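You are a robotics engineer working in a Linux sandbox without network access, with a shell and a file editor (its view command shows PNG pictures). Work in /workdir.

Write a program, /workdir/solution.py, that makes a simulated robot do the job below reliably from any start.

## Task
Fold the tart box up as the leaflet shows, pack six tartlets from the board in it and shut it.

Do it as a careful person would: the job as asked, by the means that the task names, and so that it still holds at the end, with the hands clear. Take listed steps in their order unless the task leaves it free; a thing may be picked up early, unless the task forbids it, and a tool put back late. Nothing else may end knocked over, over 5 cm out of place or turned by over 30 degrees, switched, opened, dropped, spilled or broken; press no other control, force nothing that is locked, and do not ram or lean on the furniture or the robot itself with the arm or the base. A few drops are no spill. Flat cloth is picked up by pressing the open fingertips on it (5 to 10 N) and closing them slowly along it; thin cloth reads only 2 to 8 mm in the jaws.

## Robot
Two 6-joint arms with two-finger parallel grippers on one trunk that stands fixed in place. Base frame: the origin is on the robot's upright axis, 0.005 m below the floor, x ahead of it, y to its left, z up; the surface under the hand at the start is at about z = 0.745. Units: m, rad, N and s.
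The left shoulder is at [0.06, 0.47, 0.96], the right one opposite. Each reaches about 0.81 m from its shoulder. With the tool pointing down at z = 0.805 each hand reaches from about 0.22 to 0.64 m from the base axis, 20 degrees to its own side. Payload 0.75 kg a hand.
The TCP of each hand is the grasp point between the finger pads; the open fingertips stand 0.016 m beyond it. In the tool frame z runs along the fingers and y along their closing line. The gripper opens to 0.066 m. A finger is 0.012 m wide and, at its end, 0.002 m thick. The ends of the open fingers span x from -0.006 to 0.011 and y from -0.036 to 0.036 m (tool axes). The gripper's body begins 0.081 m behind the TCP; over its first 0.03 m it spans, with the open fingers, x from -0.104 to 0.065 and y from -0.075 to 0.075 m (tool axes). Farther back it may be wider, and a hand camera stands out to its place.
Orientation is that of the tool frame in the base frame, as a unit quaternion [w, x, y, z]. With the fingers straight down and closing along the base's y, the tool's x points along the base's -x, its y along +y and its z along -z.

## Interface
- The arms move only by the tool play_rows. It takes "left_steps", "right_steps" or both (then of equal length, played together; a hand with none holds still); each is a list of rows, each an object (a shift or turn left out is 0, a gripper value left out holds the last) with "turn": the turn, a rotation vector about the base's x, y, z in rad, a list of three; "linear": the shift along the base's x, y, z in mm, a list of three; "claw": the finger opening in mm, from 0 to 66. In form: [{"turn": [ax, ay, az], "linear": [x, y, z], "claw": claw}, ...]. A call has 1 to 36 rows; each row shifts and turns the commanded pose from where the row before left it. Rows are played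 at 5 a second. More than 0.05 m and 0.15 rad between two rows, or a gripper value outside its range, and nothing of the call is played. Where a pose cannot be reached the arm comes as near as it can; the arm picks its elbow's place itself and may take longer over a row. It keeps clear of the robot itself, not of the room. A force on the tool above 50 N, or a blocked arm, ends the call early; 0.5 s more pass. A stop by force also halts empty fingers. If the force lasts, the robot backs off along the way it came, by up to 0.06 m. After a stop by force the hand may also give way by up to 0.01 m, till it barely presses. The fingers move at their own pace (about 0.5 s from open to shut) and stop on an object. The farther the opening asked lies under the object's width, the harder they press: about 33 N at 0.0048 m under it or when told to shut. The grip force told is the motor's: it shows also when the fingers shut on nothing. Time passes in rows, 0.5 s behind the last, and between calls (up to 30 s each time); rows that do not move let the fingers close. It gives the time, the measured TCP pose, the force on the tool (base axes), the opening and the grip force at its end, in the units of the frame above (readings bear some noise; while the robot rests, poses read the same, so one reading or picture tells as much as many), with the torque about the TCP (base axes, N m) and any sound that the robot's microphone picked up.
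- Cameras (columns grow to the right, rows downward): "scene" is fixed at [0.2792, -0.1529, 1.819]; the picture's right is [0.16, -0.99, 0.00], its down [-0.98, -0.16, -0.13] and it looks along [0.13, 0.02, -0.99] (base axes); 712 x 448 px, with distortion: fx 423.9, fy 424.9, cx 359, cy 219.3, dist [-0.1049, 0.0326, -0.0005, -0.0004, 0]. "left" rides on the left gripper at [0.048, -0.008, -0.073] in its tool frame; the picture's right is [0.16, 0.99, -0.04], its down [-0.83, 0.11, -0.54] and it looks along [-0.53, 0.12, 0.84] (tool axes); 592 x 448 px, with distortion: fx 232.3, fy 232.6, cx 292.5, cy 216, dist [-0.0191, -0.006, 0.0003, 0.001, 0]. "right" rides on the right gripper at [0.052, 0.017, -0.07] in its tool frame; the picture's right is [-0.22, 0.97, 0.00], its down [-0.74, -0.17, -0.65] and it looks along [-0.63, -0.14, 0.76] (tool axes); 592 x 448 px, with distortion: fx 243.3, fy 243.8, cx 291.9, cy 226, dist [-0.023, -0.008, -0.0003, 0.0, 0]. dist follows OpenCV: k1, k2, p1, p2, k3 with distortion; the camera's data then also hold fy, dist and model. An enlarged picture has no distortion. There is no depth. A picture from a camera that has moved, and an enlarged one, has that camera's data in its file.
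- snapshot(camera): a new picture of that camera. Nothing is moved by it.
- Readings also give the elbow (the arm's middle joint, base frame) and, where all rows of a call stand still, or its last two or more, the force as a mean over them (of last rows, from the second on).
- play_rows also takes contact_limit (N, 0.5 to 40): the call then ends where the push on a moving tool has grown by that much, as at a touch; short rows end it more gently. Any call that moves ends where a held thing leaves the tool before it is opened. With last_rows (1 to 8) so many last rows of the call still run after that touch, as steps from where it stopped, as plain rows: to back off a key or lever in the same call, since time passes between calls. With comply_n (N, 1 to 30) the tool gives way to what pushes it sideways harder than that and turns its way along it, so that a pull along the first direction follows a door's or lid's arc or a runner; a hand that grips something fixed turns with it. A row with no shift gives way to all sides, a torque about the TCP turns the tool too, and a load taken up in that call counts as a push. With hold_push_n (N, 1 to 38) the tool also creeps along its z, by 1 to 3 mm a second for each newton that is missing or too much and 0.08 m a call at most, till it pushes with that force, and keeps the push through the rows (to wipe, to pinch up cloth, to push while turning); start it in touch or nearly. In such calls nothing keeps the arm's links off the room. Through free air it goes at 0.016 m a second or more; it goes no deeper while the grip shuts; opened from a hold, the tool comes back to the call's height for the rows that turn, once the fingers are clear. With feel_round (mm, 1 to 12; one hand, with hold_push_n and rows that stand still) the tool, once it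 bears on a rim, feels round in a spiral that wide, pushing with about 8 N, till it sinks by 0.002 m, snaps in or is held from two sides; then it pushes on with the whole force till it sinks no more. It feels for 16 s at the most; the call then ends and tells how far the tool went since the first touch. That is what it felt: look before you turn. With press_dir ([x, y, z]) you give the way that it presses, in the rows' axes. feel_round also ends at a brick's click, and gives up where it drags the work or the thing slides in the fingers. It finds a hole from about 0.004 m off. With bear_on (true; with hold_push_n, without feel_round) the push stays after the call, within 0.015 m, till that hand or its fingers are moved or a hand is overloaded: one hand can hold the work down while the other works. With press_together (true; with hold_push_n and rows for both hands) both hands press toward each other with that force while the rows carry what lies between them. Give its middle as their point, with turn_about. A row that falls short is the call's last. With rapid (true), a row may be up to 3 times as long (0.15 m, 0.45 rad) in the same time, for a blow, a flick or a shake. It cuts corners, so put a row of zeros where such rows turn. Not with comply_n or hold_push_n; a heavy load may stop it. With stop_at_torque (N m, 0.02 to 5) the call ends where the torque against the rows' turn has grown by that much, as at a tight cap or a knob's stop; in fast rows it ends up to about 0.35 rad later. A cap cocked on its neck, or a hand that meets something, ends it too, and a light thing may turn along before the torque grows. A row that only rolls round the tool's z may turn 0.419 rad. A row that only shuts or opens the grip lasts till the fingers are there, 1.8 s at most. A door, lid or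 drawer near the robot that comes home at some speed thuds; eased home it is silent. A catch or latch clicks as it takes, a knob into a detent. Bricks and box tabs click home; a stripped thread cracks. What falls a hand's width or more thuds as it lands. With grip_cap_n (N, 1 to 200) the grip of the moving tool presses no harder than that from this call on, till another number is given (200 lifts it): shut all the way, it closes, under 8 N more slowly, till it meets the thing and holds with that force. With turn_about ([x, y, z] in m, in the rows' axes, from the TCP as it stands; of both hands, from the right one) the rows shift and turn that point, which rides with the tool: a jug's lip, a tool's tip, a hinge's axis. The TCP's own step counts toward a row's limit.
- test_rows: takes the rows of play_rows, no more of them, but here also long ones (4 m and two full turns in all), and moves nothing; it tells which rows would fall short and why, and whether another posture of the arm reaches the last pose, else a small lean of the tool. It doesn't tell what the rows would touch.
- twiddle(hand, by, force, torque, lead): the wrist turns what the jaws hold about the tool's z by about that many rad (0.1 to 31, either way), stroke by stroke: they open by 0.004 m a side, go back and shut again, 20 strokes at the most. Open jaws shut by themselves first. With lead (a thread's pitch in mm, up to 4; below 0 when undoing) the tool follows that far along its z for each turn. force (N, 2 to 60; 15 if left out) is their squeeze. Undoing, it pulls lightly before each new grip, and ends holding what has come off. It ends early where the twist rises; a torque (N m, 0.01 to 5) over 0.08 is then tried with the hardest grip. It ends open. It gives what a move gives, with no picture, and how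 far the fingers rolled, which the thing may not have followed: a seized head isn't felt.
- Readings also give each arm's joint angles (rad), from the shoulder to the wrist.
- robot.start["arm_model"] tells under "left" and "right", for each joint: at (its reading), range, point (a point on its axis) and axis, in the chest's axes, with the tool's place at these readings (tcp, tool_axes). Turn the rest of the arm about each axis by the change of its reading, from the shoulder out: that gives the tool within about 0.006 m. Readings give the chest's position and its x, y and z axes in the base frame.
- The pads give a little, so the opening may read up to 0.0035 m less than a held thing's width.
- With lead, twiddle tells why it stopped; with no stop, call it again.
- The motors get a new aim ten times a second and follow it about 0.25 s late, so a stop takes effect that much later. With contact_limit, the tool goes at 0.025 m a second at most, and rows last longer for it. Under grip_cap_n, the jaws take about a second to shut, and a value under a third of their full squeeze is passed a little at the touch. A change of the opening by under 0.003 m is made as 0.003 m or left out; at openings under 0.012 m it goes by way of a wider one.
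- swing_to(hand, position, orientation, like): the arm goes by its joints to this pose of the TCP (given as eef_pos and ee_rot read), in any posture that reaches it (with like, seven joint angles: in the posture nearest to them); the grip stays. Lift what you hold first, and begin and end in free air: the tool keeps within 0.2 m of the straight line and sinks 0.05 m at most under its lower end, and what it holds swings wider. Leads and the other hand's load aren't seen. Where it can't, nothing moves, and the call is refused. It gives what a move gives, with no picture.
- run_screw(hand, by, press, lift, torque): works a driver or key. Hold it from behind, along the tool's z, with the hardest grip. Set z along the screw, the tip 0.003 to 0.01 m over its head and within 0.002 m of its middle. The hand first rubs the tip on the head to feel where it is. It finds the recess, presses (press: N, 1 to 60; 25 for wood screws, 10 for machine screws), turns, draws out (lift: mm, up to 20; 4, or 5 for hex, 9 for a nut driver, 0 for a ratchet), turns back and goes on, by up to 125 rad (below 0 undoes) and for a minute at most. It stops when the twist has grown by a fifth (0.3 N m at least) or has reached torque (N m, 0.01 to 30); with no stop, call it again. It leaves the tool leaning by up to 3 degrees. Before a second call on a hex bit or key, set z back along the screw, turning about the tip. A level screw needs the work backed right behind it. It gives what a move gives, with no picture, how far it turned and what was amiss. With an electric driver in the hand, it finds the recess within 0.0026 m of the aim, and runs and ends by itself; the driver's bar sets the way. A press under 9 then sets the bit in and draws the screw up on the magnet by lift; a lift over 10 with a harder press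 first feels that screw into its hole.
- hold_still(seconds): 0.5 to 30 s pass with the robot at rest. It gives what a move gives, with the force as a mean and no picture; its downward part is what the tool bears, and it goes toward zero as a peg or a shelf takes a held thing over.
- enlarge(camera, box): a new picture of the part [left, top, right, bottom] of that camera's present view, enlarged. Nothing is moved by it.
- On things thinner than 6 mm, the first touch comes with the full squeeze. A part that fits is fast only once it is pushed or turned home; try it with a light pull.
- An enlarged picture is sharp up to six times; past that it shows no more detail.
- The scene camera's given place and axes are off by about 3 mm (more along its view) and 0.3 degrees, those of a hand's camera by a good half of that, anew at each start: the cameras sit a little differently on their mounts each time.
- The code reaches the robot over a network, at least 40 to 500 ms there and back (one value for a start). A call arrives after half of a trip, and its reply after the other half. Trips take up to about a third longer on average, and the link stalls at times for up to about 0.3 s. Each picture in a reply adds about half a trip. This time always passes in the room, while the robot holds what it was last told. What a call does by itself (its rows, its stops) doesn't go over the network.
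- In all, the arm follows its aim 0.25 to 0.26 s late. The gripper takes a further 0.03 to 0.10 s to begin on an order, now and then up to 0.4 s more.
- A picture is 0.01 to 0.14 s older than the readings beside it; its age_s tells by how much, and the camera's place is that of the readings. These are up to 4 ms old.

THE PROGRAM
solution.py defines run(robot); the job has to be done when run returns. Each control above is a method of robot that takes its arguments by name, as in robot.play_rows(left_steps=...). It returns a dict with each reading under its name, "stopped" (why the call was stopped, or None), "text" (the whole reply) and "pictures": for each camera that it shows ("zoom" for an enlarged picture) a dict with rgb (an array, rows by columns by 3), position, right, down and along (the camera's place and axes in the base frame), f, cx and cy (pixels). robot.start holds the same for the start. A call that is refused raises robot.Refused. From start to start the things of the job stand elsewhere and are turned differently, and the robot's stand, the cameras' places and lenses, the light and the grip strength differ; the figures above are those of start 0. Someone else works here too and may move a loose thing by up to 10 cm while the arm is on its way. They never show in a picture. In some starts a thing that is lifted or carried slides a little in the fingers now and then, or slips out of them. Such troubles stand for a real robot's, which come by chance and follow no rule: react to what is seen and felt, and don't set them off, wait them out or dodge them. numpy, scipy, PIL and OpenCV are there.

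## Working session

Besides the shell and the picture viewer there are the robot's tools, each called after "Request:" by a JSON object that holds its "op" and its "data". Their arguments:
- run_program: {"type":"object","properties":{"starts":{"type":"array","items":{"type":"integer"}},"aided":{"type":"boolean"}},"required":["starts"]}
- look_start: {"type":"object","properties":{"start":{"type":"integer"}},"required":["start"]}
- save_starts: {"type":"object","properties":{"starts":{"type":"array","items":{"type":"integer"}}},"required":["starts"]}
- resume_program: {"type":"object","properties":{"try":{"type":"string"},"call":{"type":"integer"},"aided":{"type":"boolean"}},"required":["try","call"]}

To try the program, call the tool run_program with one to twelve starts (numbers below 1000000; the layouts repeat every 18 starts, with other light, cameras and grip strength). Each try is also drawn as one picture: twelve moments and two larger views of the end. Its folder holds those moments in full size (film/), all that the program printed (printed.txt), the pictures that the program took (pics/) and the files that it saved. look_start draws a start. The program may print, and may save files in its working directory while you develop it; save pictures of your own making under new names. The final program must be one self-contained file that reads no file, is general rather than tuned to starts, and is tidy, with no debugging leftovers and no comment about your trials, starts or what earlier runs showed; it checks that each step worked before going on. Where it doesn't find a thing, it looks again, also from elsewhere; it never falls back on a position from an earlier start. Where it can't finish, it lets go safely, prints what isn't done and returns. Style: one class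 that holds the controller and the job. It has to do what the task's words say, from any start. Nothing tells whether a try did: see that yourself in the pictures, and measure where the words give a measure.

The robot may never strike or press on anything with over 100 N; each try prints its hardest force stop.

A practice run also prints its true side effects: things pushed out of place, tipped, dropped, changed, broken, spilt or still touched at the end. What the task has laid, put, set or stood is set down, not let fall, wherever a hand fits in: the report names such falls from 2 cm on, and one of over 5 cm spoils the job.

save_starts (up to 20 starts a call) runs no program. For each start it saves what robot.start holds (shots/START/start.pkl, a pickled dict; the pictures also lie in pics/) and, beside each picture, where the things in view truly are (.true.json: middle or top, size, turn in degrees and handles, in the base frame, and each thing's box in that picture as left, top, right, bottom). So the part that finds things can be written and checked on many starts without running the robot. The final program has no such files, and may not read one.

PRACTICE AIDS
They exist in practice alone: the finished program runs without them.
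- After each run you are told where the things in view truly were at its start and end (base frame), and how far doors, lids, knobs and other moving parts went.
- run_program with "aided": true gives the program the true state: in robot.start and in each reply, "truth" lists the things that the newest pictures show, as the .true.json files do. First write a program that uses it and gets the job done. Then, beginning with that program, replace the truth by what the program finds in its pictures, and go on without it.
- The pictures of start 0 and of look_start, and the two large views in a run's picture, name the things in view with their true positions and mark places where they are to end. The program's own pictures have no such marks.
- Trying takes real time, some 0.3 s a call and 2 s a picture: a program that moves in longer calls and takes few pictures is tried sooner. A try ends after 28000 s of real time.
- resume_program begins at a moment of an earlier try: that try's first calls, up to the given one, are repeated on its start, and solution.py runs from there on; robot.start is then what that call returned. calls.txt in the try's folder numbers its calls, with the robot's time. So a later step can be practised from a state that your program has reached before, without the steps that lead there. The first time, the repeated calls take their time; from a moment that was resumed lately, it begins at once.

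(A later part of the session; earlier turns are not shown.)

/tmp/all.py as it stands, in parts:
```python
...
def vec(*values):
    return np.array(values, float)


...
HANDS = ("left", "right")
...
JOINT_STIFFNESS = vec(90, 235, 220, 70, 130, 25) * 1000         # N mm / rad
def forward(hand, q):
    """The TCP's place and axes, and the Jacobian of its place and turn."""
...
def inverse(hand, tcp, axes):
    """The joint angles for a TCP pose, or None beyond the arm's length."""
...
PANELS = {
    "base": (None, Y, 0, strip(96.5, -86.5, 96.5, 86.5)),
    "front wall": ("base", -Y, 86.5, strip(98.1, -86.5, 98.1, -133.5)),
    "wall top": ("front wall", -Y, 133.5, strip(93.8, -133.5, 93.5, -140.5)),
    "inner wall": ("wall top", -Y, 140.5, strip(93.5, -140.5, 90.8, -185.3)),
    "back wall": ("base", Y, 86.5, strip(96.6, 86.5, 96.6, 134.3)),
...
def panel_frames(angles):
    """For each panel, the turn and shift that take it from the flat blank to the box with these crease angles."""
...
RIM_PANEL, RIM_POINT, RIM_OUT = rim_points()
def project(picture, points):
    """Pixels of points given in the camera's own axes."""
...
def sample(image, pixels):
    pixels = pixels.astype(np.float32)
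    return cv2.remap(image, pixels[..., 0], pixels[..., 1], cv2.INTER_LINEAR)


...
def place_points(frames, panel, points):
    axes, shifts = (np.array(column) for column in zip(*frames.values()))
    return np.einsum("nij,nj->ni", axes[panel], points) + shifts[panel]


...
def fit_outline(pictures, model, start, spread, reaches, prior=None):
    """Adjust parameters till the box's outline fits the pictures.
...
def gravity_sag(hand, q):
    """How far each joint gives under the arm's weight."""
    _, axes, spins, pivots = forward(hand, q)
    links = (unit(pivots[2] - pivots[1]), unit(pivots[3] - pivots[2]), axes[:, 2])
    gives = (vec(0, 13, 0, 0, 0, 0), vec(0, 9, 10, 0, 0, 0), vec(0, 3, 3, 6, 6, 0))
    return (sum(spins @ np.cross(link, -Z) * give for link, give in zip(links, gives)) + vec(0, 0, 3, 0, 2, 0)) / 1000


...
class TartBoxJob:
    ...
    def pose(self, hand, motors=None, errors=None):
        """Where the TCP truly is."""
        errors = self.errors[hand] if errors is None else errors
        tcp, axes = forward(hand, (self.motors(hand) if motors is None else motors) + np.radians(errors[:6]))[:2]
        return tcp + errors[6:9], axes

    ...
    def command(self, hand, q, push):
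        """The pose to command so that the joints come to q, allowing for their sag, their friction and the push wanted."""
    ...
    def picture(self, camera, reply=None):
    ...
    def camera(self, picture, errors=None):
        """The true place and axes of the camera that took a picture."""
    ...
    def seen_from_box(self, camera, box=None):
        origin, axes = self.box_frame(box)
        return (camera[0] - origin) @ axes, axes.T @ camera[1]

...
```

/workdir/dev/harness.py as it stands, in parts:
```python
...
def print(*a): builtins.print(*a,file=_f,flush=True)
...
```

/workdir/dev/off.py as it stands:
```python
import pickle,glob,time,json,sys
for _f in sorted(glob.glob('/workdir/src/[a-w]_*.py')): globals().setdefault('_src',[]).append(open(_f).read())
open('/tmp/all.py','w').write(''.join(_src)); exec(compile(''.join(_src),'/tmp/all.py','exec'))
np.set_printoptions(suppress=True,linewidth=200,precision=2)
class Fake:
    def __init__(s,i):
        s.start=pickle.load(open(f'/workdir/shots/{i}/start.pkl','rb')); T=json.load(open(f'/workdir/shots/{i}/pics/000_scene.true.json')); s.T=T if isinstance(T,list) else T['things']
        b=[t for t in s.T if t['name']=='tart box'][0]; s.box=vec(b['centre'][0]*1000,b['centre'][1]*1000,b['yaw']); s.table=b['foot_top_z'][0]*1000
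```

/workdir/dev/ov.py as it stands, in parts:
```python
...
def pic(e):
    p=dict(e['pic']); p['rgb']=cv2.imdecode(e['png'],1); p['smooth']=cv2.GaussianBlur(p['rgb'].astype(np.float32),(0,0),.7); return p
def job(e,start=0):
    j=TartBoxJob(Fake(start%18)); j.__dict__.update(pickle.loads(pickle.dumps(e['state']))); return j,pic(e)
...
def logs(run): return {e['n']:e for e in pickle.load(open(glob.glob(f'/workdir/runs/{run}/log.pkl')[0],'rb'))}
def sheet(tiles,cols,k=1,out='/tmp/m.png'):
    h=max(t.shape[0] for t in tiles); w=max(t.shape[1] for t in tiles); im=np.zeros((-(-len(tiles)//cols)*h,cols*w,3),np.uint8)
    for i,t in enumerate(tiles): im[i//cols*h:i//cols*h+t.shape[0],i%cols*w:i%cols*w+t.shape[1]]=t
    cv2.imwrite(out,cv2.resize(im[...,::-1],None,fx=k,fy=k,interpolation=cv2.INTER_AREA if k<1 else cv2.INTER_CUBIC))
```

```bash
cd /workdir && cat dev/sv.py dev/ov.py o.sh fl.sh; for s in 25 26 29 31; do echo == $s; tail -8 runs/102_start$s/out.txt | cut -c1-220; done
```

```text
# sv.py run n0 n1 : servo log in the box frame
exec(open('/workdir/dev/ov.py').read())
import sys
run,a,b=sys.argv[1],int(sys.argv[2]),int(sys.argv[3]); L=logs(run); S=pickle.load(open(f'/workdir/runs/{run}/servo.pkl','rb'))
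f=lambda v:'('+' '.join('%.0f'%x for x in v)+')'
for n,tag,h,qw,qm,hd,lead,push,F in S:
    if a<=n<=b:
        j,_=job(L[max(k for k in L if k<=n)]); o,B=j.box_frame(); tip=lambda q:(lambda p,R:(p+R@vec(3,0,16)-o)@B)(*j.pose(h,q))
        print(n,tag[:12],h[0],'want',f(tip(qw)) if qw is not None else None,'off',f(tip(qm)-tip(qw)) if qw is not None else '','push',f(push@B),'F',f(np.array(F)@B),'z',f(100*j.pose(h,qm)[1][:,2]@B))
exec(open('/workdir/dev/off.py').read())
def pic(e):
    p=dict(e['pic']); p['rgb']=cv2.imdecode(e['png'],1); p['smooth']=cv2.GaussianBlur(p['rgb'].astype(np.float32),(0,0),.7); return p
def job(e,start=0):
    j=TartBoxJob(Fake(start%18)); j.__dict__.update(pickle.loads(pickle.dumps(e['state']))); return j,pic(e)
def draw(j,p,k=1):
    o=cv2.resize(p['rgb'],None,fx=k,fy=k,interpolation=cv2.INTER_CUBIC); eye,ax=j.seen_from_box(j.camera(p)); m=match_outline(p,eye,ax,j.angles,5)
    if m:
        P=project(p,(place_points(panel_frames(j.angles),m['panel'],m['flat'])-eye)@ax)
        for u,v in zip(P,m['pixel']): cv2.circle(o,tuple(np.round((v+.5)*k-.5).astype(int).tolist()),1,(0,0,255),-1); cv2.circle(o,tuple(np.round((u+.5)*k-.5).astype(int).tolist()),1,(255,0,0),-1)
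    return o
def logs(run): return {e['n']:e for e in pickle.load(open(glob.glob(f'/workdir/runs/{run}/log.pkl')[0],'rb'))}
def sheet(tiles,cols,k=1,out='/tmp/m.png'):
    h=max(t.shape[0] for t in tiles); w=max(t.shape[1] for t in tiles); im=np.zeros((-(-len(tiles)//cols)*h,cols*w,3),np.uint8)
    for i,t in enumerate(tiles): im[i//cols*h:i//cols*h+t.shape[0],i%cols*w:i%cols*w+t.shape[1]]=t
    cv2.imwrite(out,cv2.resize(im[...,::-1],None,fx=k,fy=k,interpolation=cv2.INTER_AREA if k<1 else cv2.INTER_CUBIC))
#!/bin/bash
# o.sh run [tail-lines]
for d in /workdir/runs/$1*; do echo "# $d"; sed 's/ z([^)]*) y([^)]*)//; s/; the commanded pose is now the measured one//' $d/out.txt | tail -n ${2:-200} | cut -c1-${3:-190}; done
#!/bin/bash
# fl.sh run from to : compact log between two patterns
for d in /workdir/runs/$1*; do echo "# ${d##*/}"; sed -n "/$2/,/$3/p" $d/out.txt | grep -v 'left the tool' | sed 's/_front_wall//; s/_inner_wall//; s/_tabs_home//; s/_far_ear//; s/)([^)]*) F/) F/; s/ z([^)]*) y([^)]*)//' | cut -c1-${4:-150}; done
== 25
left [ 0.6 -0.2 -0.1 -1.7 -1.4 -0.  -3.6  1.1 -0.4  2.4  0.4 -0.8  0.2 -0.  -0. ] 1497 32
right [ 0.8  0.2 -0.1 -2.7  0.7 -1.8  3.8  2.1 -0.6  0.1  0.3 -0.8 -0.   0.2 -0. ] 949 24
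36 look (0 0 -0)  270/3 
== mark cal 36 t=61
39 look (0 -0 0) rs~-1 301/3 
  !! ['stopped in row 12 (left hand): the force on the tool passed its limit at 50 N (the readings are from after the stop); the commanded pose is now the measured one']
TROUBLE stopped in row 12 (left hand): the force on the tool passed its limit at 50 N (the readings are from after the stop); the commanded pose is now the measured one ['run', 'exp', 'fold_sides', 'raise_flap', 'pry', '
== mark end 44 t=83
== 26
goal left lid wing [372.  160.   -2.5] [121.5]
223 look (3 -0 0)  352/26 
226 look (-0 -0 0) llw~9 638/29 
235 look (16 -1 -1) llw~31 640/29 llw=27
  !! ['stopped in row 27 (left hand): the force on the tool passed its limit at 55 N (the readings are from after the stop); the commanded pose is now the measured one']
  !! ['stopped (left hand): the held thing left the tool; the commanded pose is now the measured one']
TROUBLE stopped in row 27 (left hand): the force on the tool passed its limit at 55 N (the readings are from after the stop); the commanded pose is now the measured one ['run', 'exp', 'fold_back', 'fold_flap', 'bend', 'm
== mark end 239 t=701
== 29
== mark cal 37 t=80
40 look (-1 -0 -0) rs~1 267/3 
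55 look (-13 -1 2) rs~44 218/8 rs=39
goal right side [360. 292.   5.] [16.]
59 look (-3 1 -1)  249/6 
  !! ['stopped in row 27 (left hand): the force on the tool passed its limit at 50 N (the readings are from after the stop); the commanded pose is now the measured one']
TROUBLE stopped in row 27 (left hand): the force on the tool passed its limit at 50 N (the readings are from after the stop); the commanded pose is now the measured one ['run', 'exp', 'fold_sides', 'crease', 'follow', 'm
== mark end 62 t=168
== 31
208 look (-16 -1 1) rlw~35 522/101 rlw=31
218 look (-3 3 -0) rlw~89 284/67 rlw=85
goal left lid wing [388. 200.   0.] [116.]
223 look (-0 -2 0)  277/75 
226 look (0 -0 0) llw~6 592/95 
  !! ['stopped in row 2 (left hand): the force on the tool passed its limit at 54 N (the readings are from after the stop); the commanded pose is now the measured one']
TROUBLE stopped in row 2 (left hand): the force on the tool passed its limit at 54 N (the readings are from after the stop); the commanded pose is now the measured one ['run', 'exp', 'fold_back', 'fold_flap', 'raise_flap
== mark end 230 t=646
```

```bash
cd /workdir && python3 - <<'E'
import pickle,numpy as np,glob
np.set_printoptions(suppress=True,precision=0,linewidth=200)
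for d in sorted(glob.glob('runs/102_*')):
    S=pickle.load(open(d+'/servo.pkl','rb'))
    print(d[-7:],' '.join('%s%d:%.0f/%.0f'%(t[0],n,np.linalg.norm(p),np.linalg.norm(F)) for n,t,h,qw,qm,hd,ld,p,F in S if np.linalg.norm(F)>30))
E
```

```text
start19 h41:30/41 p42:31/39 p43:35/37 p46:35/34 h64:30/33 p65:31/31 p66:35/33 p67:30/34 p68:31/34 p69:35/36 p70:30/33 p71:31/33 p72:35/33 p156:24/30 p157:32/34 h185:30/33 p188:30/32 p189:31/33 p190:35/32 h197:28/31 b198:28/32 b199:28/32 b200:28/31 h208:30/33 p209:31/34 p210:35/36 b221:28/47 h231:30/30 p232:31/36 p233:35/33 p234:30/31 p235:31/35 h243:28/31 b244:28/31
start20 h42:30/37 p43:31/37 p44:35/35 p47:35/34 p49:31/31 h69:30/39 p71:35/36 p72:30/34 p73:31/34 p74:35/32 p75:30/32 p76:31/33 p77:35/32 f90:15/33 s126:20/33
start22 h42:30/34 p43:31/34 p44:35/32 p45:30/34 p46:31/35 p47:35/35 p48:30/34 p49:31/34 p50:35/32 h73:30/38 p75:35/32 h193:30/33 p194:31/32 p195:35/31 p196:30/32 p197:31/31 p198:35/33 h205:28/34 b206:28/32 b207:28/31 b208:28/35 h222:30/38 p223:31/37 p224:35/33 h247:30/33 p248:31/40 p249:35/37 p250:30/31 p251:31/35 h260:28/33 b261:28/33 b262:28/31 b263:28/32
start25 h41:30/39
start26 h41:30/35 p46:35/30 p49:35/34 h56:30/33 h79:30/36 p82:30/36 p83:31/37 p84:35/32 p85:30/33 p86:31/38 p87:35/35 p88:30/35 h95:30/34 h191:30/34 p194:30/32 p195:31/32 p196:35/32 p197:30/33 h203:28/35 b204:28/42 b206:28/30 h212:28/31 b213:28/32 b214:28/32 b215:28/32 p230:35/30 h237:28/35
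start28 h42:30/33 p43:31/31 p44:35/33 p45:30/32 p46:31/32 p47:35/35 p48:30/34 p49:31/35 p50:35/33 h69:30/34 p71:35/35 p74:35/33 r121:20/33 p146:24/31 p147:32/36 h176:30/36 p178:35/33 p179:30/34 p180:31/35 p181:35/34 p182:30/30 h189:28/33 b190:28/34 b191:28/32 b192:28/35 h200:30/34 p201:31/31 p202:35/36 h226:30/33 p227:31/38 p228:35/36 p229:30/35 p230:31/35 h238:28/36 b239:28/32 b240:28/34 b241:28/34
start29 h42:30/32 p44:35/30 p45:30/33 p46:31/31 p48:30/32 p49:31/36
start31 h42:30/33 p43:31/32 p44:35/32 p45:30/34 p46:31/38 p47:35/34 p48:30/33 p49:31/39 p50:35/36 p51:30/33 h59:30/35 p61:35/34 h81:30/44 p82:31/39 h91:30/34 p92:31/37 p93:35/35 p96:35/41 h104:30/37 p105:31/34 h198:30/34 p199:31/31 p201:30/35 p202:31/36 p203:35/34 p204:30/33 h212:28/31 b213:28/40 b214:28/34 b215:28/33 h228:30/45
start33 h41:30/39 p42:31/35 p43:35/34 p46:35/32 h68:30/36 p70:35/34 p71:30/32 p72:31/33 p73:35/31 p74:30/30 p75:31/34 p76:35/32
```

```bash
cd /workdir && python3 - <<'E'
exec(open('dev/ov.py').read())
f=lambda v:'('+' '.join('%.0f'%x for x in v)+')'
for d in sorted(glob.glob('runs/102_*')):
    S=pickle.load(open(d+'/servo.pkl','rb')); L=logs(d[5:])
    for n,t,h,qw,qm,hd,ld,p,F in S:
        if np.linalg.norm(F)>38.5 and qw is not None:
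            j,_=job(L[max(k for k in L if k<=n)]); j.heading[h]=hd; j.lead[h]=ld
            qc=inverse(h,*j.command(h,qw,p)); tcp,_,sp,pv=forward(h,qm); J=np.c_[np.cross(sp,tcp-pv),sp]
            dq=qc+gravity_sag(h,qm)-qm
            Fp=-np.linalg.solve(J,dq*JOINT_STIFFNESS)[:3]
            print(d[-2:],t[:5],n,'push',f(p),'F',f(F),'pred',f(Fp),'off',f(j.pose(h,qm)[0]-j.pose(h,qw)[0]),'q',f(np.degrees(qm)),'hd',f(hd),'dq',f(1000*(qw-qm)))
E
```

```text
19 hold_ 41 push (3 1 -30) F (2 -3 41) pred (0 -4 38) off (-1 -0 -0) q (-52 23 126 4 27 23) hd (-1 1 1 1 -1 -1) dq (3 -1 -1 0 1 1)
19 pry 42 push (6 1 -30) F (-11 3 37) pred (-13 5 40) off (-1 0 0) q (-52 23 126 4 27 24) hd (1 1 -1 1 -0 1) dq (2 1 -1 -1 -3 -3)
19 bend 221 push (0 0 -28) F (2 -2 47) pred (17 -9 54) off (1 -2 9) q (-23 21 128 7 44 60) hd (-1 -1 1 1 -1 -1) dq (2 25 6 9 -32 -11)
20 hold_ 69 push (-3 0 -30) F (10 -6 37) pred (-5 4 35) off (-1 -1 -1) q (-32 50 70 11 70 58) hd (-1 1 1 1 -1 -1) dq (5 2 -8 -6 7 4)
22 pry 248 push (0 -6 -30) F (-1 7 39) pred (2 8 32) off (2 0 -1) q (5 24 122 -4 33 10) hd (-1 1 -1 -1 -1 -1) dq (-2 -6 8 3 -3 -3)
25 hold_ 41 push (-3 -0 -30) F (-0 2 39) pred (0 1 37) off (-1 1 -0) q (-38 52 67 0 65 49) hd (1 1 1 -1 -1 1) dq (0 1 -2 -2 -2 -5)
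26 bend 204 push (0 0 -28) F (-11 3 40) pred (-10 3 45) off (4 -1 7) q (-27 29 116 40 42 25) hd (1 1 -1 -1 1 1) dq (1 13 8 -2 -13 -1)
31 pry 49 push (-6 -0 -30) F (-6 5 38) pred (-8 7 39) off (-8 -2 -1) q (-33 53 65 0 63 59) hd (1 1 -1 -1 1 1) dq (5 -2 -2 17 -24 -2)
31 hold_ 81 push (3 0 -30) F (-4 3 44) pred (-9 7 40) off (1 -1 1) q (-48 22 131 6 24 41) hd (1 1 -1 0 -1 -1) dq (-2 2 2 5 -2 -4)
31 pry 82 push (6 0 -30) F (-10 4 37) pred (-13 5 37) off (-0 -1 0) q (-48 22 130 7 24 41) hd (1 1 -1 0 0 1) dq (2 -1 2 1 -3 -2)
31 pry 96 push (8 -0 -34) F (-11 2 39) pred (-15 4 38) off (3 -0 1) q (-31 41 98 -17 74 72) hd (1 1 -1 -1 1 1) dq (-4 2 3 1 4 -2)
31 bend 213 push (0 0 -28) F (-10 3 38) pred (-14 5 38) off (5 1 5) q (-24 31 117 49 38 26) hd (1 1 -1 -1 1 1) dq (-3 10 5 -10 -4 12)
31 hold_ 228 push (3 0 -30) F (-6 -0 45) pred (-9 3 37) off (-1 1 0) q (-27 16 147 34 22 36) hd (-1 1 0 1 -1 -1) dq (4 1 -3 -11 -6 6)
33 hold_ 41 push (3 -0 -30) F (-4 2 39) pred (-7 6 38) off (0 1 1) q (-56 32 110 8 38 39) hd (-1 1 1 1 -1 -1) dq (1 4 -5 -7 6 5)
```

```bash
cd /workdir && grep -n "look" runs/102_start22/out.txt | cut -c1-120; python3 - <<'E'
exec(open('dev/ov.py').read())
L=logs('102_start22'); print([(n,e['pic']['camera'][0]) for n,e in L.items()])
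E
```

```text
4:37 look (0 0 0)  220/1 
6:40 look (0 0 0) rs~-1 308/4 
7:55 look (-2 -0 1) rs~63 258/9 rs=59
9:59 look (-0 2 -2)  300/3 
10:64 look (2 1 -1) rs~78 301/4 rs=74 rfe=-1 rbe=-1
12:68 look (2 0 -0)  293/4 
13:71 look (-0 -0 -0) ls~3 372/55 
14:86 look (4 -0 -1) ls~55 326/65 ls=53
16:90 look (6 -3 1)  256/1 
17:95 look (5 -1 0) ls~77 223/17 ls=74 lbe=-1 lfe=-1
20:99 look (2 3 -1)  266/16 
21:110 look (8 -5 -2) lfe~82 290/9 ls=75 lfe=82
23:115 look (3 -0 -0)  294/11 
24:122 look (7 -6 -2) rfe~82 329/13 rs=73 rfe=79 ls=74
26:126 look (2 2 -0)  283/14 rs=74
34:136 look (0 3 1)  253/22 box=0
39:153 look (-2 2 -1)  180/31 
54:170 look (31 7 30) fw~90 326/10 box=0
57:174 look (-1 1 -0)  301/36 
58:180 look (1 -2 -1)  257/28 wt=82
59:187 look (-6 -28 1) lbe~90 rbe~96 297/72 fw=90 rs=91 rbe=90 lbe=90
61:190 look (0 0 0) rlw~-1 501/114 
62:203 look (-2 1 0) rlw~68 471/135 rs=90 rlw=63
63:211 look (1 1 -0) rlw~100 283/76 rbe=89 rlw=95
65:216 look (2 1 0)  279/50 
66:219 look (-0 -0 -0) llw~3 522/75 
67:232 look (-1 0 -0) llw~66 493/111 llw=63
68:241 look (-2 1 0) llw~127 314/49 llw=96
69:244 look (-0 -0 -0) lf~-0 417/68 
70:257 look (3 -3 1) lf~68 410/65 lf=65
71:266 look (-1 -0 0) lf~69 313/34 
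73:272 look (-0 -2 -0)  274/30 fw=89
74:281 look (-0 -17 2) bw~25 304/83 fw=90 iw=97 bw=26 lf=52 l=-1
76:282 look (-0 -1 0) bw~26 l~-1 282/109 
79:300 look (-0 0 0) bw~27 l~-2 293/104 lbe=89
82:322 look (1 -1 0) bw~27 l~-2 286/106 
85:341 look (0 -3 -0) bw~27 l~-2 285/112 bw=27
88:366 look (-0 -0 0) bw~27 l~-2 277/117 
91:386 look (-0 -3 2) bw~26 l~-2 263/81 
94:415 look (0 -0 0) bw~27 l~-2 255/87 
97:435 look (-0 0 -0) bw~27 l~-2 255/92 
100:443 look (-0 6 -0)  211/86 box=(-1 -8 1) bw=26
101:450 look (-1 -19 -0) bw~91 l~57 lf~61 257/12 box=0 fw=89 bw=90 lf=65 l=57
102:460 look (-2 -3 -2) bw~91 l~82 lf~98 188/31 rbe=90 lf=110 l=81 lbe=90
107:470 look (0 -1 -1) bw~88 l~86 lf~90 203/60 box=0
[(4, 's'), (5, 's'), (7, 'l'), (9, 'l'), (11, 'l'), (13, 'l'), (15, 'l'), (17, 'l'), (19, 'l'), (21, 'l'), (24, 'r'), (26, 'r'), (28, 'r'), (30, 'r'), (32, 'r'), (35, 'r'), (37, 's'), (39, 's'), (40, 'l'), (54, 's'), (55, 'l'), (59, 's'), (64, 's'), (68, 's'), (70, 's'), (71, 'l'), (85, 's'), (86, 'l'), (90, 's'), (95, 's'), (99, 's'), (110, 's'), (115, 's'), (122, 's'), (126, 's'), (136, 's'), (153, 's'), (168, 's'), (169, 's'), (170, 's'), (174, 's'), (180, 's'), (187, 's'), (189, 's'), (190, 'l'), (202, 's'), (203, 'l'), (211, 's'), (216, 's'), (218, 's'), (219, 'l'), (231, 's'), (232, 'l'), (241, 's'), (243, 's'), (244, 'l'), (256, 's'), (257, 'l'), (266, 's'), (272, 's'), (281, 's'), (282, 's'), (283, 's'), (284, 's'), (287, 'l'), (293, 'l'), (300, 's'), (301, 's'), (302, 's'), (306, 'l'), (314, 'l'), (322, 's'), (323, 's'), (324, 's'), (327, 'l'), (334, 'l'), (341, 's'), (342, 's'), (343, 's'), (348, 'l'), (358, 'l'), (366, 's'), (367, 's'), (368, 's'), (372, 'l'), (378, 'l'), (386, 's'), (387, 's'), (388, 's'), (393, 'r'), (402, 'r'), (415, 's'), (416, 's'), (417, 's'), (421, 'l'),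 (427, 'l'), (435, 's'), (436, 's'), (437, 's'), (443, 's'), (450, 's'), (460, 's'), (469, 's'), (470, 's')]
```

```bash
cd /workdir && sed -n 40,55p runs/102_start22/out.txt | cut -c1-200; python3 - <<'E'
exec(open('dev/ov.py').read())
L=logs('102_start22'); t=[pic(L[n])['rgb'] for n in (110,170,187,241)]; print([x.shape for x in t]); sheet(t,2,1)
E
```

```text
  !! ['stopped in row 10 (left hand): the held thing left the tool; the commanded pose is now the measured one']
156 tuck_inner_wall: L(59.9 -71.1 14.5)(59.8 -97.3 15.1) F(-0 -1 8) g24.2/3 box=(4 -6 -1) fw=89 rfe=90 wt=97 iw=61 lfe=90
157 tuck_inner_wall: L(57.8 -80.7 16.5)(57.8 -91.2 16.6) F(1 -0 2) g8.5/23 box=(2 -2 -0) fw=90 rs=88 wt=71 iw=109 ls=88
158 press_tabs_home: L(57.3 -80.2 14.4)(57.3 -90.7 14.4) F(2 -0 20) g8.5/22 box=0 wt=72 iw=108
  !! ['heard: click, click']
159 press_tabs_home: R(-96.3 -66.8 43.6)(-111.1 -31.4 60.4) F(-6 -12 2) g39.8/0 box=(13 7 -5)tilt3 rs=89 wt=82 iw=99 ls=89
160 press_tabs_home: R(-95.8 -66.2 43.7)(-111.0 -30.9 60.7) F(-4 4 -6) g40.0/1 box=(13 7 -6)tilt3
161 press_tabs_home: R(-95.6 -66.9 43.2)(-110.4 -32.1 59.8) F(-4 12 -9) g39.3/0 box=(14 7 -5)tilt3
162 press_tabs_home: R(-95.3 -67.2 43.1)(-110.7 -32.2 59.4) F(-3 13 -6) g39.6/0 box=(14 7 -5)tilt2
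163 press_tabs_home: R(-96.2 -65.6 34.4)(-111.4 -30.9 50.9) F(-8 -7 8) g39.3/0 box=(15 7 -6)
164 press_tabs_home: L(56.5 -66.7 13.6)(56.5 -104.8 13.6) F(-5 5 2) g36.1/0 box=(38 2 -3) fw=89 wt=81 iw=98
165 press_tabs_home: L(55.7 -66.3 68.6)(55.7 -104.4 68.6) F(2 -1 -4) g36.1/0 
166 press_tabs_home: R(-65.4 -78.7 65.0)(-79.4 -42.8 81.2) F(0 -1 -4) g39.8/1 box=(39 -2 -3)tilt5
search 11 366
170 look (31 7 30) fw~90 326/10 box=0
== mark front 170 t=505
[(449, 712, 3), (449, 712, 3), (449, 712, 3), (449, 712, 3)]
```

View /tmp/m.png

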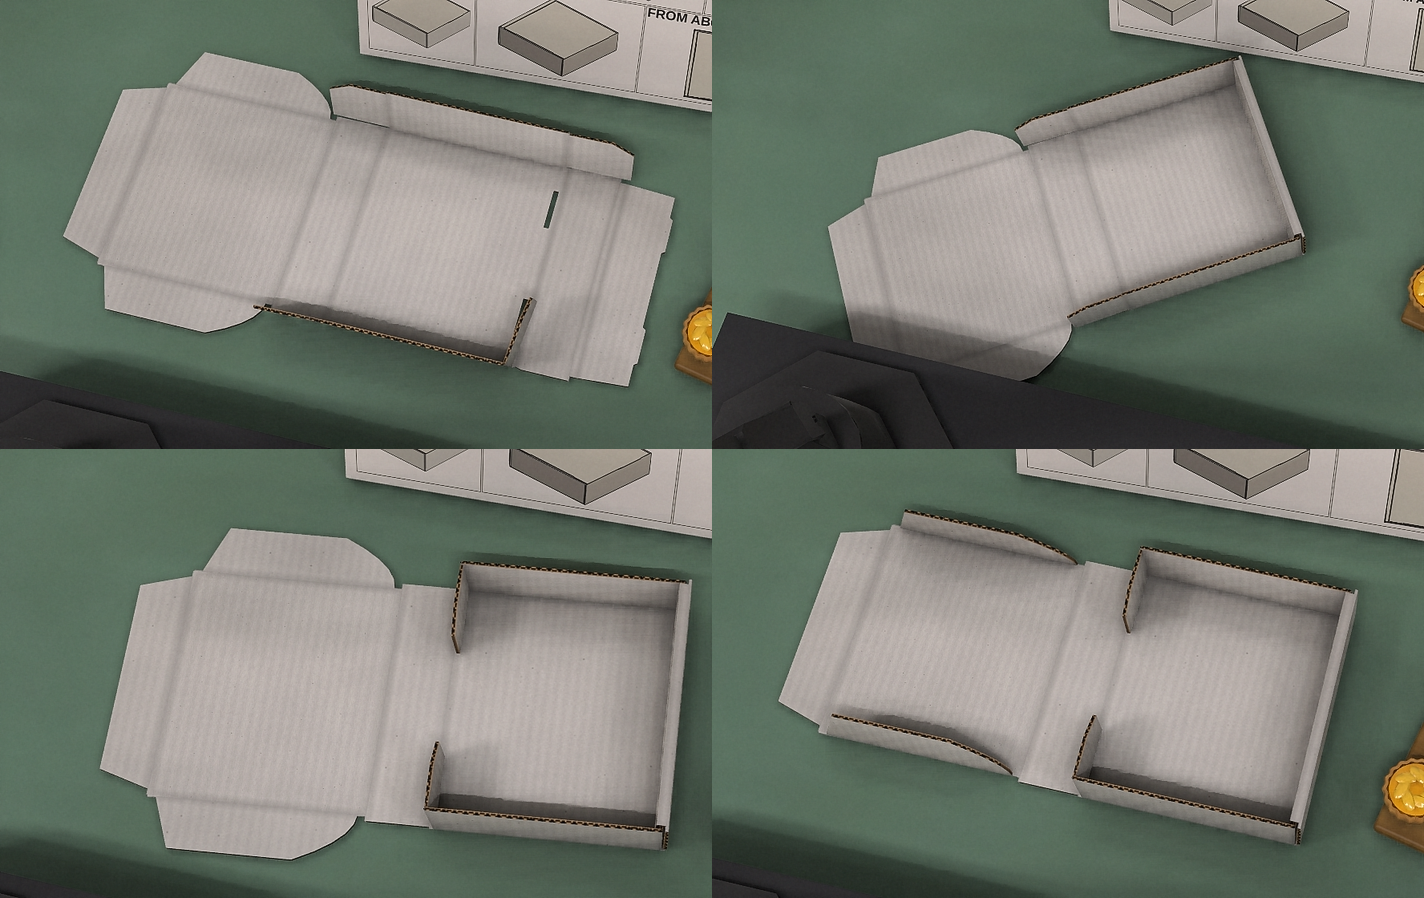

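```bash
cd /workdir && sed -n 26,41p runs/102_start22/out.txt | cut -c1-200; python3 dev/sv.py 102_start22 127 167 | grep ' r '
```

```text
126 look (2 2 -0)  283/14 rs=74
== mark ears 126 t=397
plan 65 3
128 roll_front_wall: L(-88.3 74.6 61.7) F(5 -3 -3) g2.1/23 box=(4 27 0)tilt9 ls=89
132 roll_front_wall: R(-67.4 -174.5 11.6)(-69.1 -140.2 35.4) F(-2 -6 2) g39.8/0 box=(3 28 0)tilt9 fw=-2
133 roll_front_wall: L(-97.4 46.0 28.4) F(2 1 22) g2.1/23 box=(-0 2 1) fw=10 wt=5 iw=4 ls=90
134 roll_front_wall: R(-67.8 -56.6 53.4)(-73.9 -36.4 87.6) F(1 -3 10) g38.2/0 box=(1 2 2) fw=90 rfe=116 wt=76 iw=12 ls=89 lfe=90
135 roll_front_wall: L(-94.1 42.5 78.8) F(-1 1 -3) g24.2/0 box=(1 2 1) fw=89 rfe=115 wt=86 iw=9
136 look (0 3 1)  253/22 box=0
143 take_over_front_wall: L(54.9 -49.4 47.5)(54.6 -105.9 47.7) F(-4 3 19) g54.5/0 fw=84 rs=90 rfe=89 wt=96 iw=4 ls=90
144 take_over_front_wall: L(56.2 -51.6 110.6)(55.9 -107.7 110.8) F(0 -0 -4) g54.1/0 
151 take_over_front_wall: L(54.3 -48.8 43.5)(54.3 -105.3 43.3) F(-2 1 12) g54.5/1 box=(-2 3 0) fw=82 wt=90 iw=21 lfe=89
152 take_over_front_wall: R(-74.6 -83.6 87.3)(-80.1 -62.2 122.8) F(5 8 -3) g39.8/0 box=0 wt=89 iw=24
153 look (-2 2 -1)  180/31 
  !! ['stopped in row 10 (left hand): the held thing left the tool; the commanded pose is now the measured one']
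156 tuck_inner_wall: L(59.9 -71.1 14.5)(59.8 -97.3 15.1) F(-0 -1 8) g24.2/3 box=(4 -6 -1) fw=89 rfe=90 wt=97 iw=61 lfe=90
129 approach r want (-68 -157 21) off (3 0 1) push (0 0 0) F (-5 -5 4) z (7 58 -81)
130 approach r want (-68 -157 21) off (2 1 2) push (0 0 0) F (-1 -2 1) z (7 57 -82)
131 approach r want (-68 -157 21) off (1 -0 -0) push (0 0 0) F (2 3 -1) z (6 57 -82)
132 roll_front_w r want (-68 -155 23) off (1 -0 1) push (0 0 0) F (-2 -6 2) z (6 57 -82)
134 roll_front_w r want (-70 -46 68) off (0 2 3) push (0 1 -8) F (1 -3 10) z (10 86 -49)
140 seat_far_ear r want (-71 -47 68) off (-1 1 1) push (-0 3 -7) F (-3 -8 12) z (9 86 -50)
148 seat_far_ear r want (-71 -47 68) off (-2 1 -2) push (-0 3 -7) F (-1 -7 12) z (8 86 -50)
152 take_over_fr r want (-74 -73 108) off (-2 1 -3) push (0 0 0) F (5 8 -3) z (9 86 -50)
159 press_tabs_h r want (-78 -54 70) off (-28 8 -18) push (0 0 0) F (-6 -12 2) z (53 53 -67)
160 press_tabs_h r want (-78 -54 70) off (-28 8 -18) push (0 0 0) F (-4 4 -6) z (53 53 -66)
161 press_tabs_h r want (-78 -54 70) off (-28 7 -19) push (0 0 0) F (-4 12 -9) z (53 53 -66)
162 press_tabs_h r want (-78 -54 70) off (-28 7 -19) push (0 0 0) F (-3 13 -6) z (53 53 -66)
163 press_tabs_h r want (-78 -54 58) off (-28 8 -16) push (0 1 -8) F (-8 -7 8) z (54 53 -65)
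166 press_tabs_h r want (-78 -54 88) off (3 -5 -15) push (0 0 0) F (0 -1 -4) z (56 50 -66)
167 park r want (-170 -780 237) off (-8 -0 -11) push (0 0 0) F (5 -0 2) z (0 -2 -100)
```

```bash
cd /workdir && python3 - <<'E'
exec(open('dev/ov.py').read())
f=lambda v:'('+' '.join('%.0f'%x for x in v)+')'
for d in sorted(glob.glob('runs/102_*')):
    S=pickle.load(open(d+'/servo.pkl','rb'))
    for H in HANDS:
        o=[(n,forward(h,qm)[0]-forward(h,qw)[0]) for n,t,h,qw,qm,hd,ld,p,F in S if t=='park' and h==H and qw is not None]
        print(d[-2:],H[0],len(o),f(np.median([x for _,x in o],0)),' '.join('%d%s'%(n,f(x)) for n,x in o if np.linalg.norm(x)>9))
E
grep -n "" runs/102_start22/calls.txt | sed -n 150,162p | cut -c1-200
```

```text
19 l 16 (1 -0 3) 
19 r 15 (-1 -0 2) 161(-4 1 -9) 178(-4 -0 -8)
20 l 8 (0 2 3) 
20 r 5 (1 -1 2) 
22 l 27 (-0 0 2) 
22 r 9 (-3 0 -4) 167(-8 -0 -11)
25 l 2 (0 -0 1) 
25 r 2 (1 -0 3) 
26 l 13 (1 -1 2) 
26 r 6 (-1 0 0) 167(-5 0 -11) 185(-6 -1 -10)
28 l 19 (-0 -0 2) 
28 r 12 (-1 1 -4) 258(-5 1 -8)
29 l 3 (1 1 2) 
29 r 2 (1 -1 2) 
31 l 13 (0 1 2) 
31 r 6 (-1 -0 2) 175(-8 3 -8)
33 l 6 (-0 0 1) 
33 r 3 (2 -1 2) 
150:150 469.7 s play_rows
151:151 471.1 s play_rows
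152:152 473.3 s play_rows
153:153 473.4 s enlarge
154:154 476.8 s play_rows
155:155 478.2 s swing_to
156:156 479.2 s play_rows
157:157 481.7 s play_rows
158:158 483.4 s play_rows
159:159 487.4 s play_rows
160:160 488.3 s play_rows
161:161 489.1 s play_rows
162:162 489.9 s play_rows
```

```bash
cd /workdir
cat > dev/sight.py <<'E'
exec(open('dev/ov.py').read())
def sight(self,picture,name):
    parent,out=PANELS[name][:2]
    edge=(RIM_PANEL==list(PANELS).index(name))&(RIM_OUT@(PANELS[parent][1] if name.endswith('ear') else out)>0.5)
    eye,axes=self.seen_from_box(self.camera(picture)); width=int(4*picture['f']/eye[2])*2+1
    dark=cv2.morphologyEx(np.log(picture['smooth'][...,2]+8),cv2.MORPH_BLACKHAT,np.ones((width,width)))
    angles=np.arange(-10,126)
    points=np.array([place_points(panel_frames({**self.angles,name:a}),RIM_PANEL[edge],RIM_POINT[edge]) for a in angles])
    score=sample(cv2.GaussianBlur(dark,(0,0),width/8),project(picture,(points-eye)@axes)).mean(1)
    return angles[score.argmax()],score.max(),np.median(score)
_n=lambda n:''.join(w[0] for w in n.split())
for d in sorted(glob.glob('runs/102_*')):
    L=logs(d[5:]); ns=sorted(L); o=[]
    for k,n in enumerate(ns[:-1]):
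        e=L[n]
        if e['pic']['camera']!='scene' or not e['look'] or not e['look'][1] or 'dist' in e['pic']: continue
        j,p=job(e); loose=e['look'][1][0]; names=[x for x in loose if x.endswith(('side','ear','wing'))]
        if not names: continue
        tr={x:t['now'] for x,t in j.T.items() if 'now' in t}
        def model(x,picture): return *j.seen_from_box(j.camera(picture),x[:3]),{**j.angles,**dict(zip(loose,x[3:]))}
        x=fit_outline([p],model,np.r_[j.box,[j.angles[a] for a in loose]],vec(8,8,2,*loose.values()),(30,20,12,8,4,3))[0]; j.box=x[:3]
        for nm in names: o.append('%s%s:%d/%.0f(%.2f)'%('*'*(len(e['look'][1])>1),_n(nm),sight(j,p,nm)[0],tr.get(nm,-99),sight(j,p,nm)[1]))
    print(d[-2:],' '.join(o))
E
python3 dev/sight.py
```

```text
19 *ls:121/0(0.13) *ls:58/60(0.32) ls:72/74(0.39) *rs:111/0(0.10) *rs:-9/60(0.26) rs:73/74(0.28) lfe:81/81(0.49) rfe:82/82(0.50) lbe:101/100(0.40) rbe:88/89(0.47) *rlw:11/0(0.08) *rlw:63/65(0.34) rlw:96/96(0.38) *llw:-10/0(0.15) *llw:73/74(0.43) llw:84/84(0.36)
20 *ls:84/0(0.08) *ls:56/57(0.11) ls:91/75(0.21) *rs:15/0(0.08) *rs:54/59(0.09) rs:71/75(0.14) lfe:100/-4(0.28) rfe:80/81(0.26)
22 *rs:111/0(0.09) *rs:-8/59(0.33) rs:71/74(0.45) *ls:-10/0(0.18) *ls:51/53(0.30) ls:73/74(0.41) lfe:82/82(0.51) rfe:78/79(0.48) lbe:90/90(0.59) rbe:89/90(0.52) *rlw:9/0(0.09) *rlw:61/63(0.49) rlw:95/95(0.52) *llw:-10/0(0.21) *llw:62/63(0.46) llw:96/96(0.51)
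25 *rs:106/0(0.09)
26 *ls:110/0(0.07) *ls:37/39(0.16) *ls:69/70(0.19) ls:76/77(0.26) *rs:110/0(0.09) *rs:22/39(0.26) *rs:67/70(0.17) rs:73/76(0.19) lfe:80/80(0.52) rfe:79/80(0.38) lbe:90/90(0.47) rbe:89/90(0.43) *rlw:111/0(0.08) *rlw:17/39(0.30) rlw:75/77(0.22) rlw:94/95(0.27) *llw:105/0(0.12) *llw:25/27(0.19)
28 *rs:113/0(0.07) *rs:55/57(0.15) rs:74/75(0.32) *ls:114/0(0.18) *ls:56/57(0.26) ls:73/74(0.40) lfe:87/81(0.60) rfe:80/80(0.50) lbe:100/100(0.53) rbe:89/90(0.51) *rlw:10/0(0.12) *rlw:63/64(0.31) rlw:96/96(0.45) *llw:105/0(0.17) *llw:61/62(0.49) llw:95/94(0.52)
29 *rs:113/0(0.08) *rs:25/39(0.68)
31 *rs:36/0(0.08) *rs:14/35(0.41) *rs:69/69(0.31) rs:76/77(0.33) *ls:-9/0(0.11) *ls:8/11(0.13) *ls:29/30(0.19) *ls:57/58(0.25) ls:74/75(0.49) lfe:89/81(0.62) rfe:79/80(0.53) lbe:91/90(0.60) rbe:89/89(0.61) *rlw:8/0(0.12) *rlw:19/31(0.45) rlw:85/85(0.48) *llw:-10/0(0.17)
33 *ls:-9/0(0.12) *ls:64/64(0.20) ls:75/75(0.41) *rs:110/0(0.09) *rs:55/58(0.34) rs:74/75(0.28) lfe:73/80(0.01)
```

```bash
cd /workdir && sed -i "s/dark=cv2.morphologyEx(np.log(picture\['smooth'\]\[...,2\]+8),cv2.MORPH_BLACKHAT,np.ones((width,width)))/br=np.log((picture['smooth'][...,0]+8)\/(picture['smooth'][...,2]+8)); dark=cv2.morphologyEx(cv2.GaussianBlur(br,(0,0),width\/10),cv2.MORPH_TOPHAT,np.ones((width,width)))/" dev/sight.py && python3 dev/sight.py; python3 - <<'E'
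exec(open('dev/ov.py').read())
L=logs('102_start20'); ns=[n for n,e in L.items() if e['look'] and e['look'][1] and len(e['look'][1])==1]; print(ns); t=[pic(L[n])['rgb'] for n in (ns[0],ns[2])]; sheet(t,2,1)
E
```

```text
19 *ls:10/0(0.01) *ls:59/60(0.13) ls:73/74(0.25) *rs:60/0(0.00) *rs:61/60(0.06) rs:74/74(0.13) lfe:81/81(0.21) rfe:82/82(0.22) lbe:102/100(0.15) rbe:89/89(0.16) *rlw:69/0(0.00) *rlw:66/65(0.09) rlw:97/96(0.21) *llw:107/0(0.00) *llw:74/74(0.24) llw:85/84(0.26)
20 *ls:63/0(0.01) *ls:57/57(0.06) ls:75/75(0.13) *rs:69/0(0.02) *rs:57/59(0.03) rs:73/75(0.14) lfe:-6/-4(0.10) rfe:81/81(0.09)
22 *rs:83/0(0.00) *rs:-10/59(0.09) rs:75/74(0.15) *ls:74/0(0.01) *ls:52/53(0.14) ls:74/74(0.24) lfe:82/82(0.24) rfe:78/79(0.22) lbe:90/90(0.23) rbe:90/90(0.22) *rlw:103/0(0.00) *rlw:64/63(0.09) rlw:96/95(0.21) *llw:30/0(0.00) *llw:63/63(0.22) llw:97/96(0.22)
25 *rs:66/0(0.01)
26 *ls:124/0(0.01) *ls:39/39(0.10) *ls:70/70(0.12) ls:77/77(0.25) *rs:110/0(0.01) *rs:10/39(0.03) *rs:69/70(0.13) rs:75/76(0.16) lfe:80/80(0.21) rfe:80/80(0.19) lbe:91/90(0.24) rbe:90/90(0.25) *rlw:111/0(0.01) *rlw:37/39(0.03) rlw:77/77(0.18) rlw:95/95(0.24) *llw:100/0(0.01) *llw:27/27(0.08)
28 *rs:66/0(0.00) *rs:-8/57(0.09) rs:75/75(0.21) *ls:116/0(0.02) *ls:56/57(0.14) ls:73/74(0.22) lfe:82/81(0.23) rfe:80/80(0.23) lbe:100/100(0.23) rbe:90/90(0.22) *rlw:97/0(0.00) *rlw:65/64(0.15) rlw:97/96(0.24) *llw:125/0(0.01) *llw:62/62(0.23) llw:95/94(0.24)
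29 *rs:64/0(0.00) *rs:8/39(0.01)
31 *rs:21/0(0.01) *rs:5/35(0.02) *rs:70/69(0.16) rs:77/77(0.18) *ls:125/0(0.02) *ls:12/11(0.02) *ls:30/30(0.07) *ls:58/58(0.10) ls:74/75(0.22) lfe:80/81(0.23) rfe:79/80(0.21) lbe:92/90(0.21) rbe:90/89(0.22) *rlw:46/0(0.01) *rlw:30/31(0.02) rlw:86/85(0.22) *llw:125/0(0.01)
33 *ls:66/0(0.01) *ls:64/64(0.08) ls:76/75(0.20) *rs:116/0(0.00) *rs:59/58(0.04) rs:75/75(0.11) lfe:125/80(0.00)
[64, 87, 99, 110, 169, 170, 171]
```

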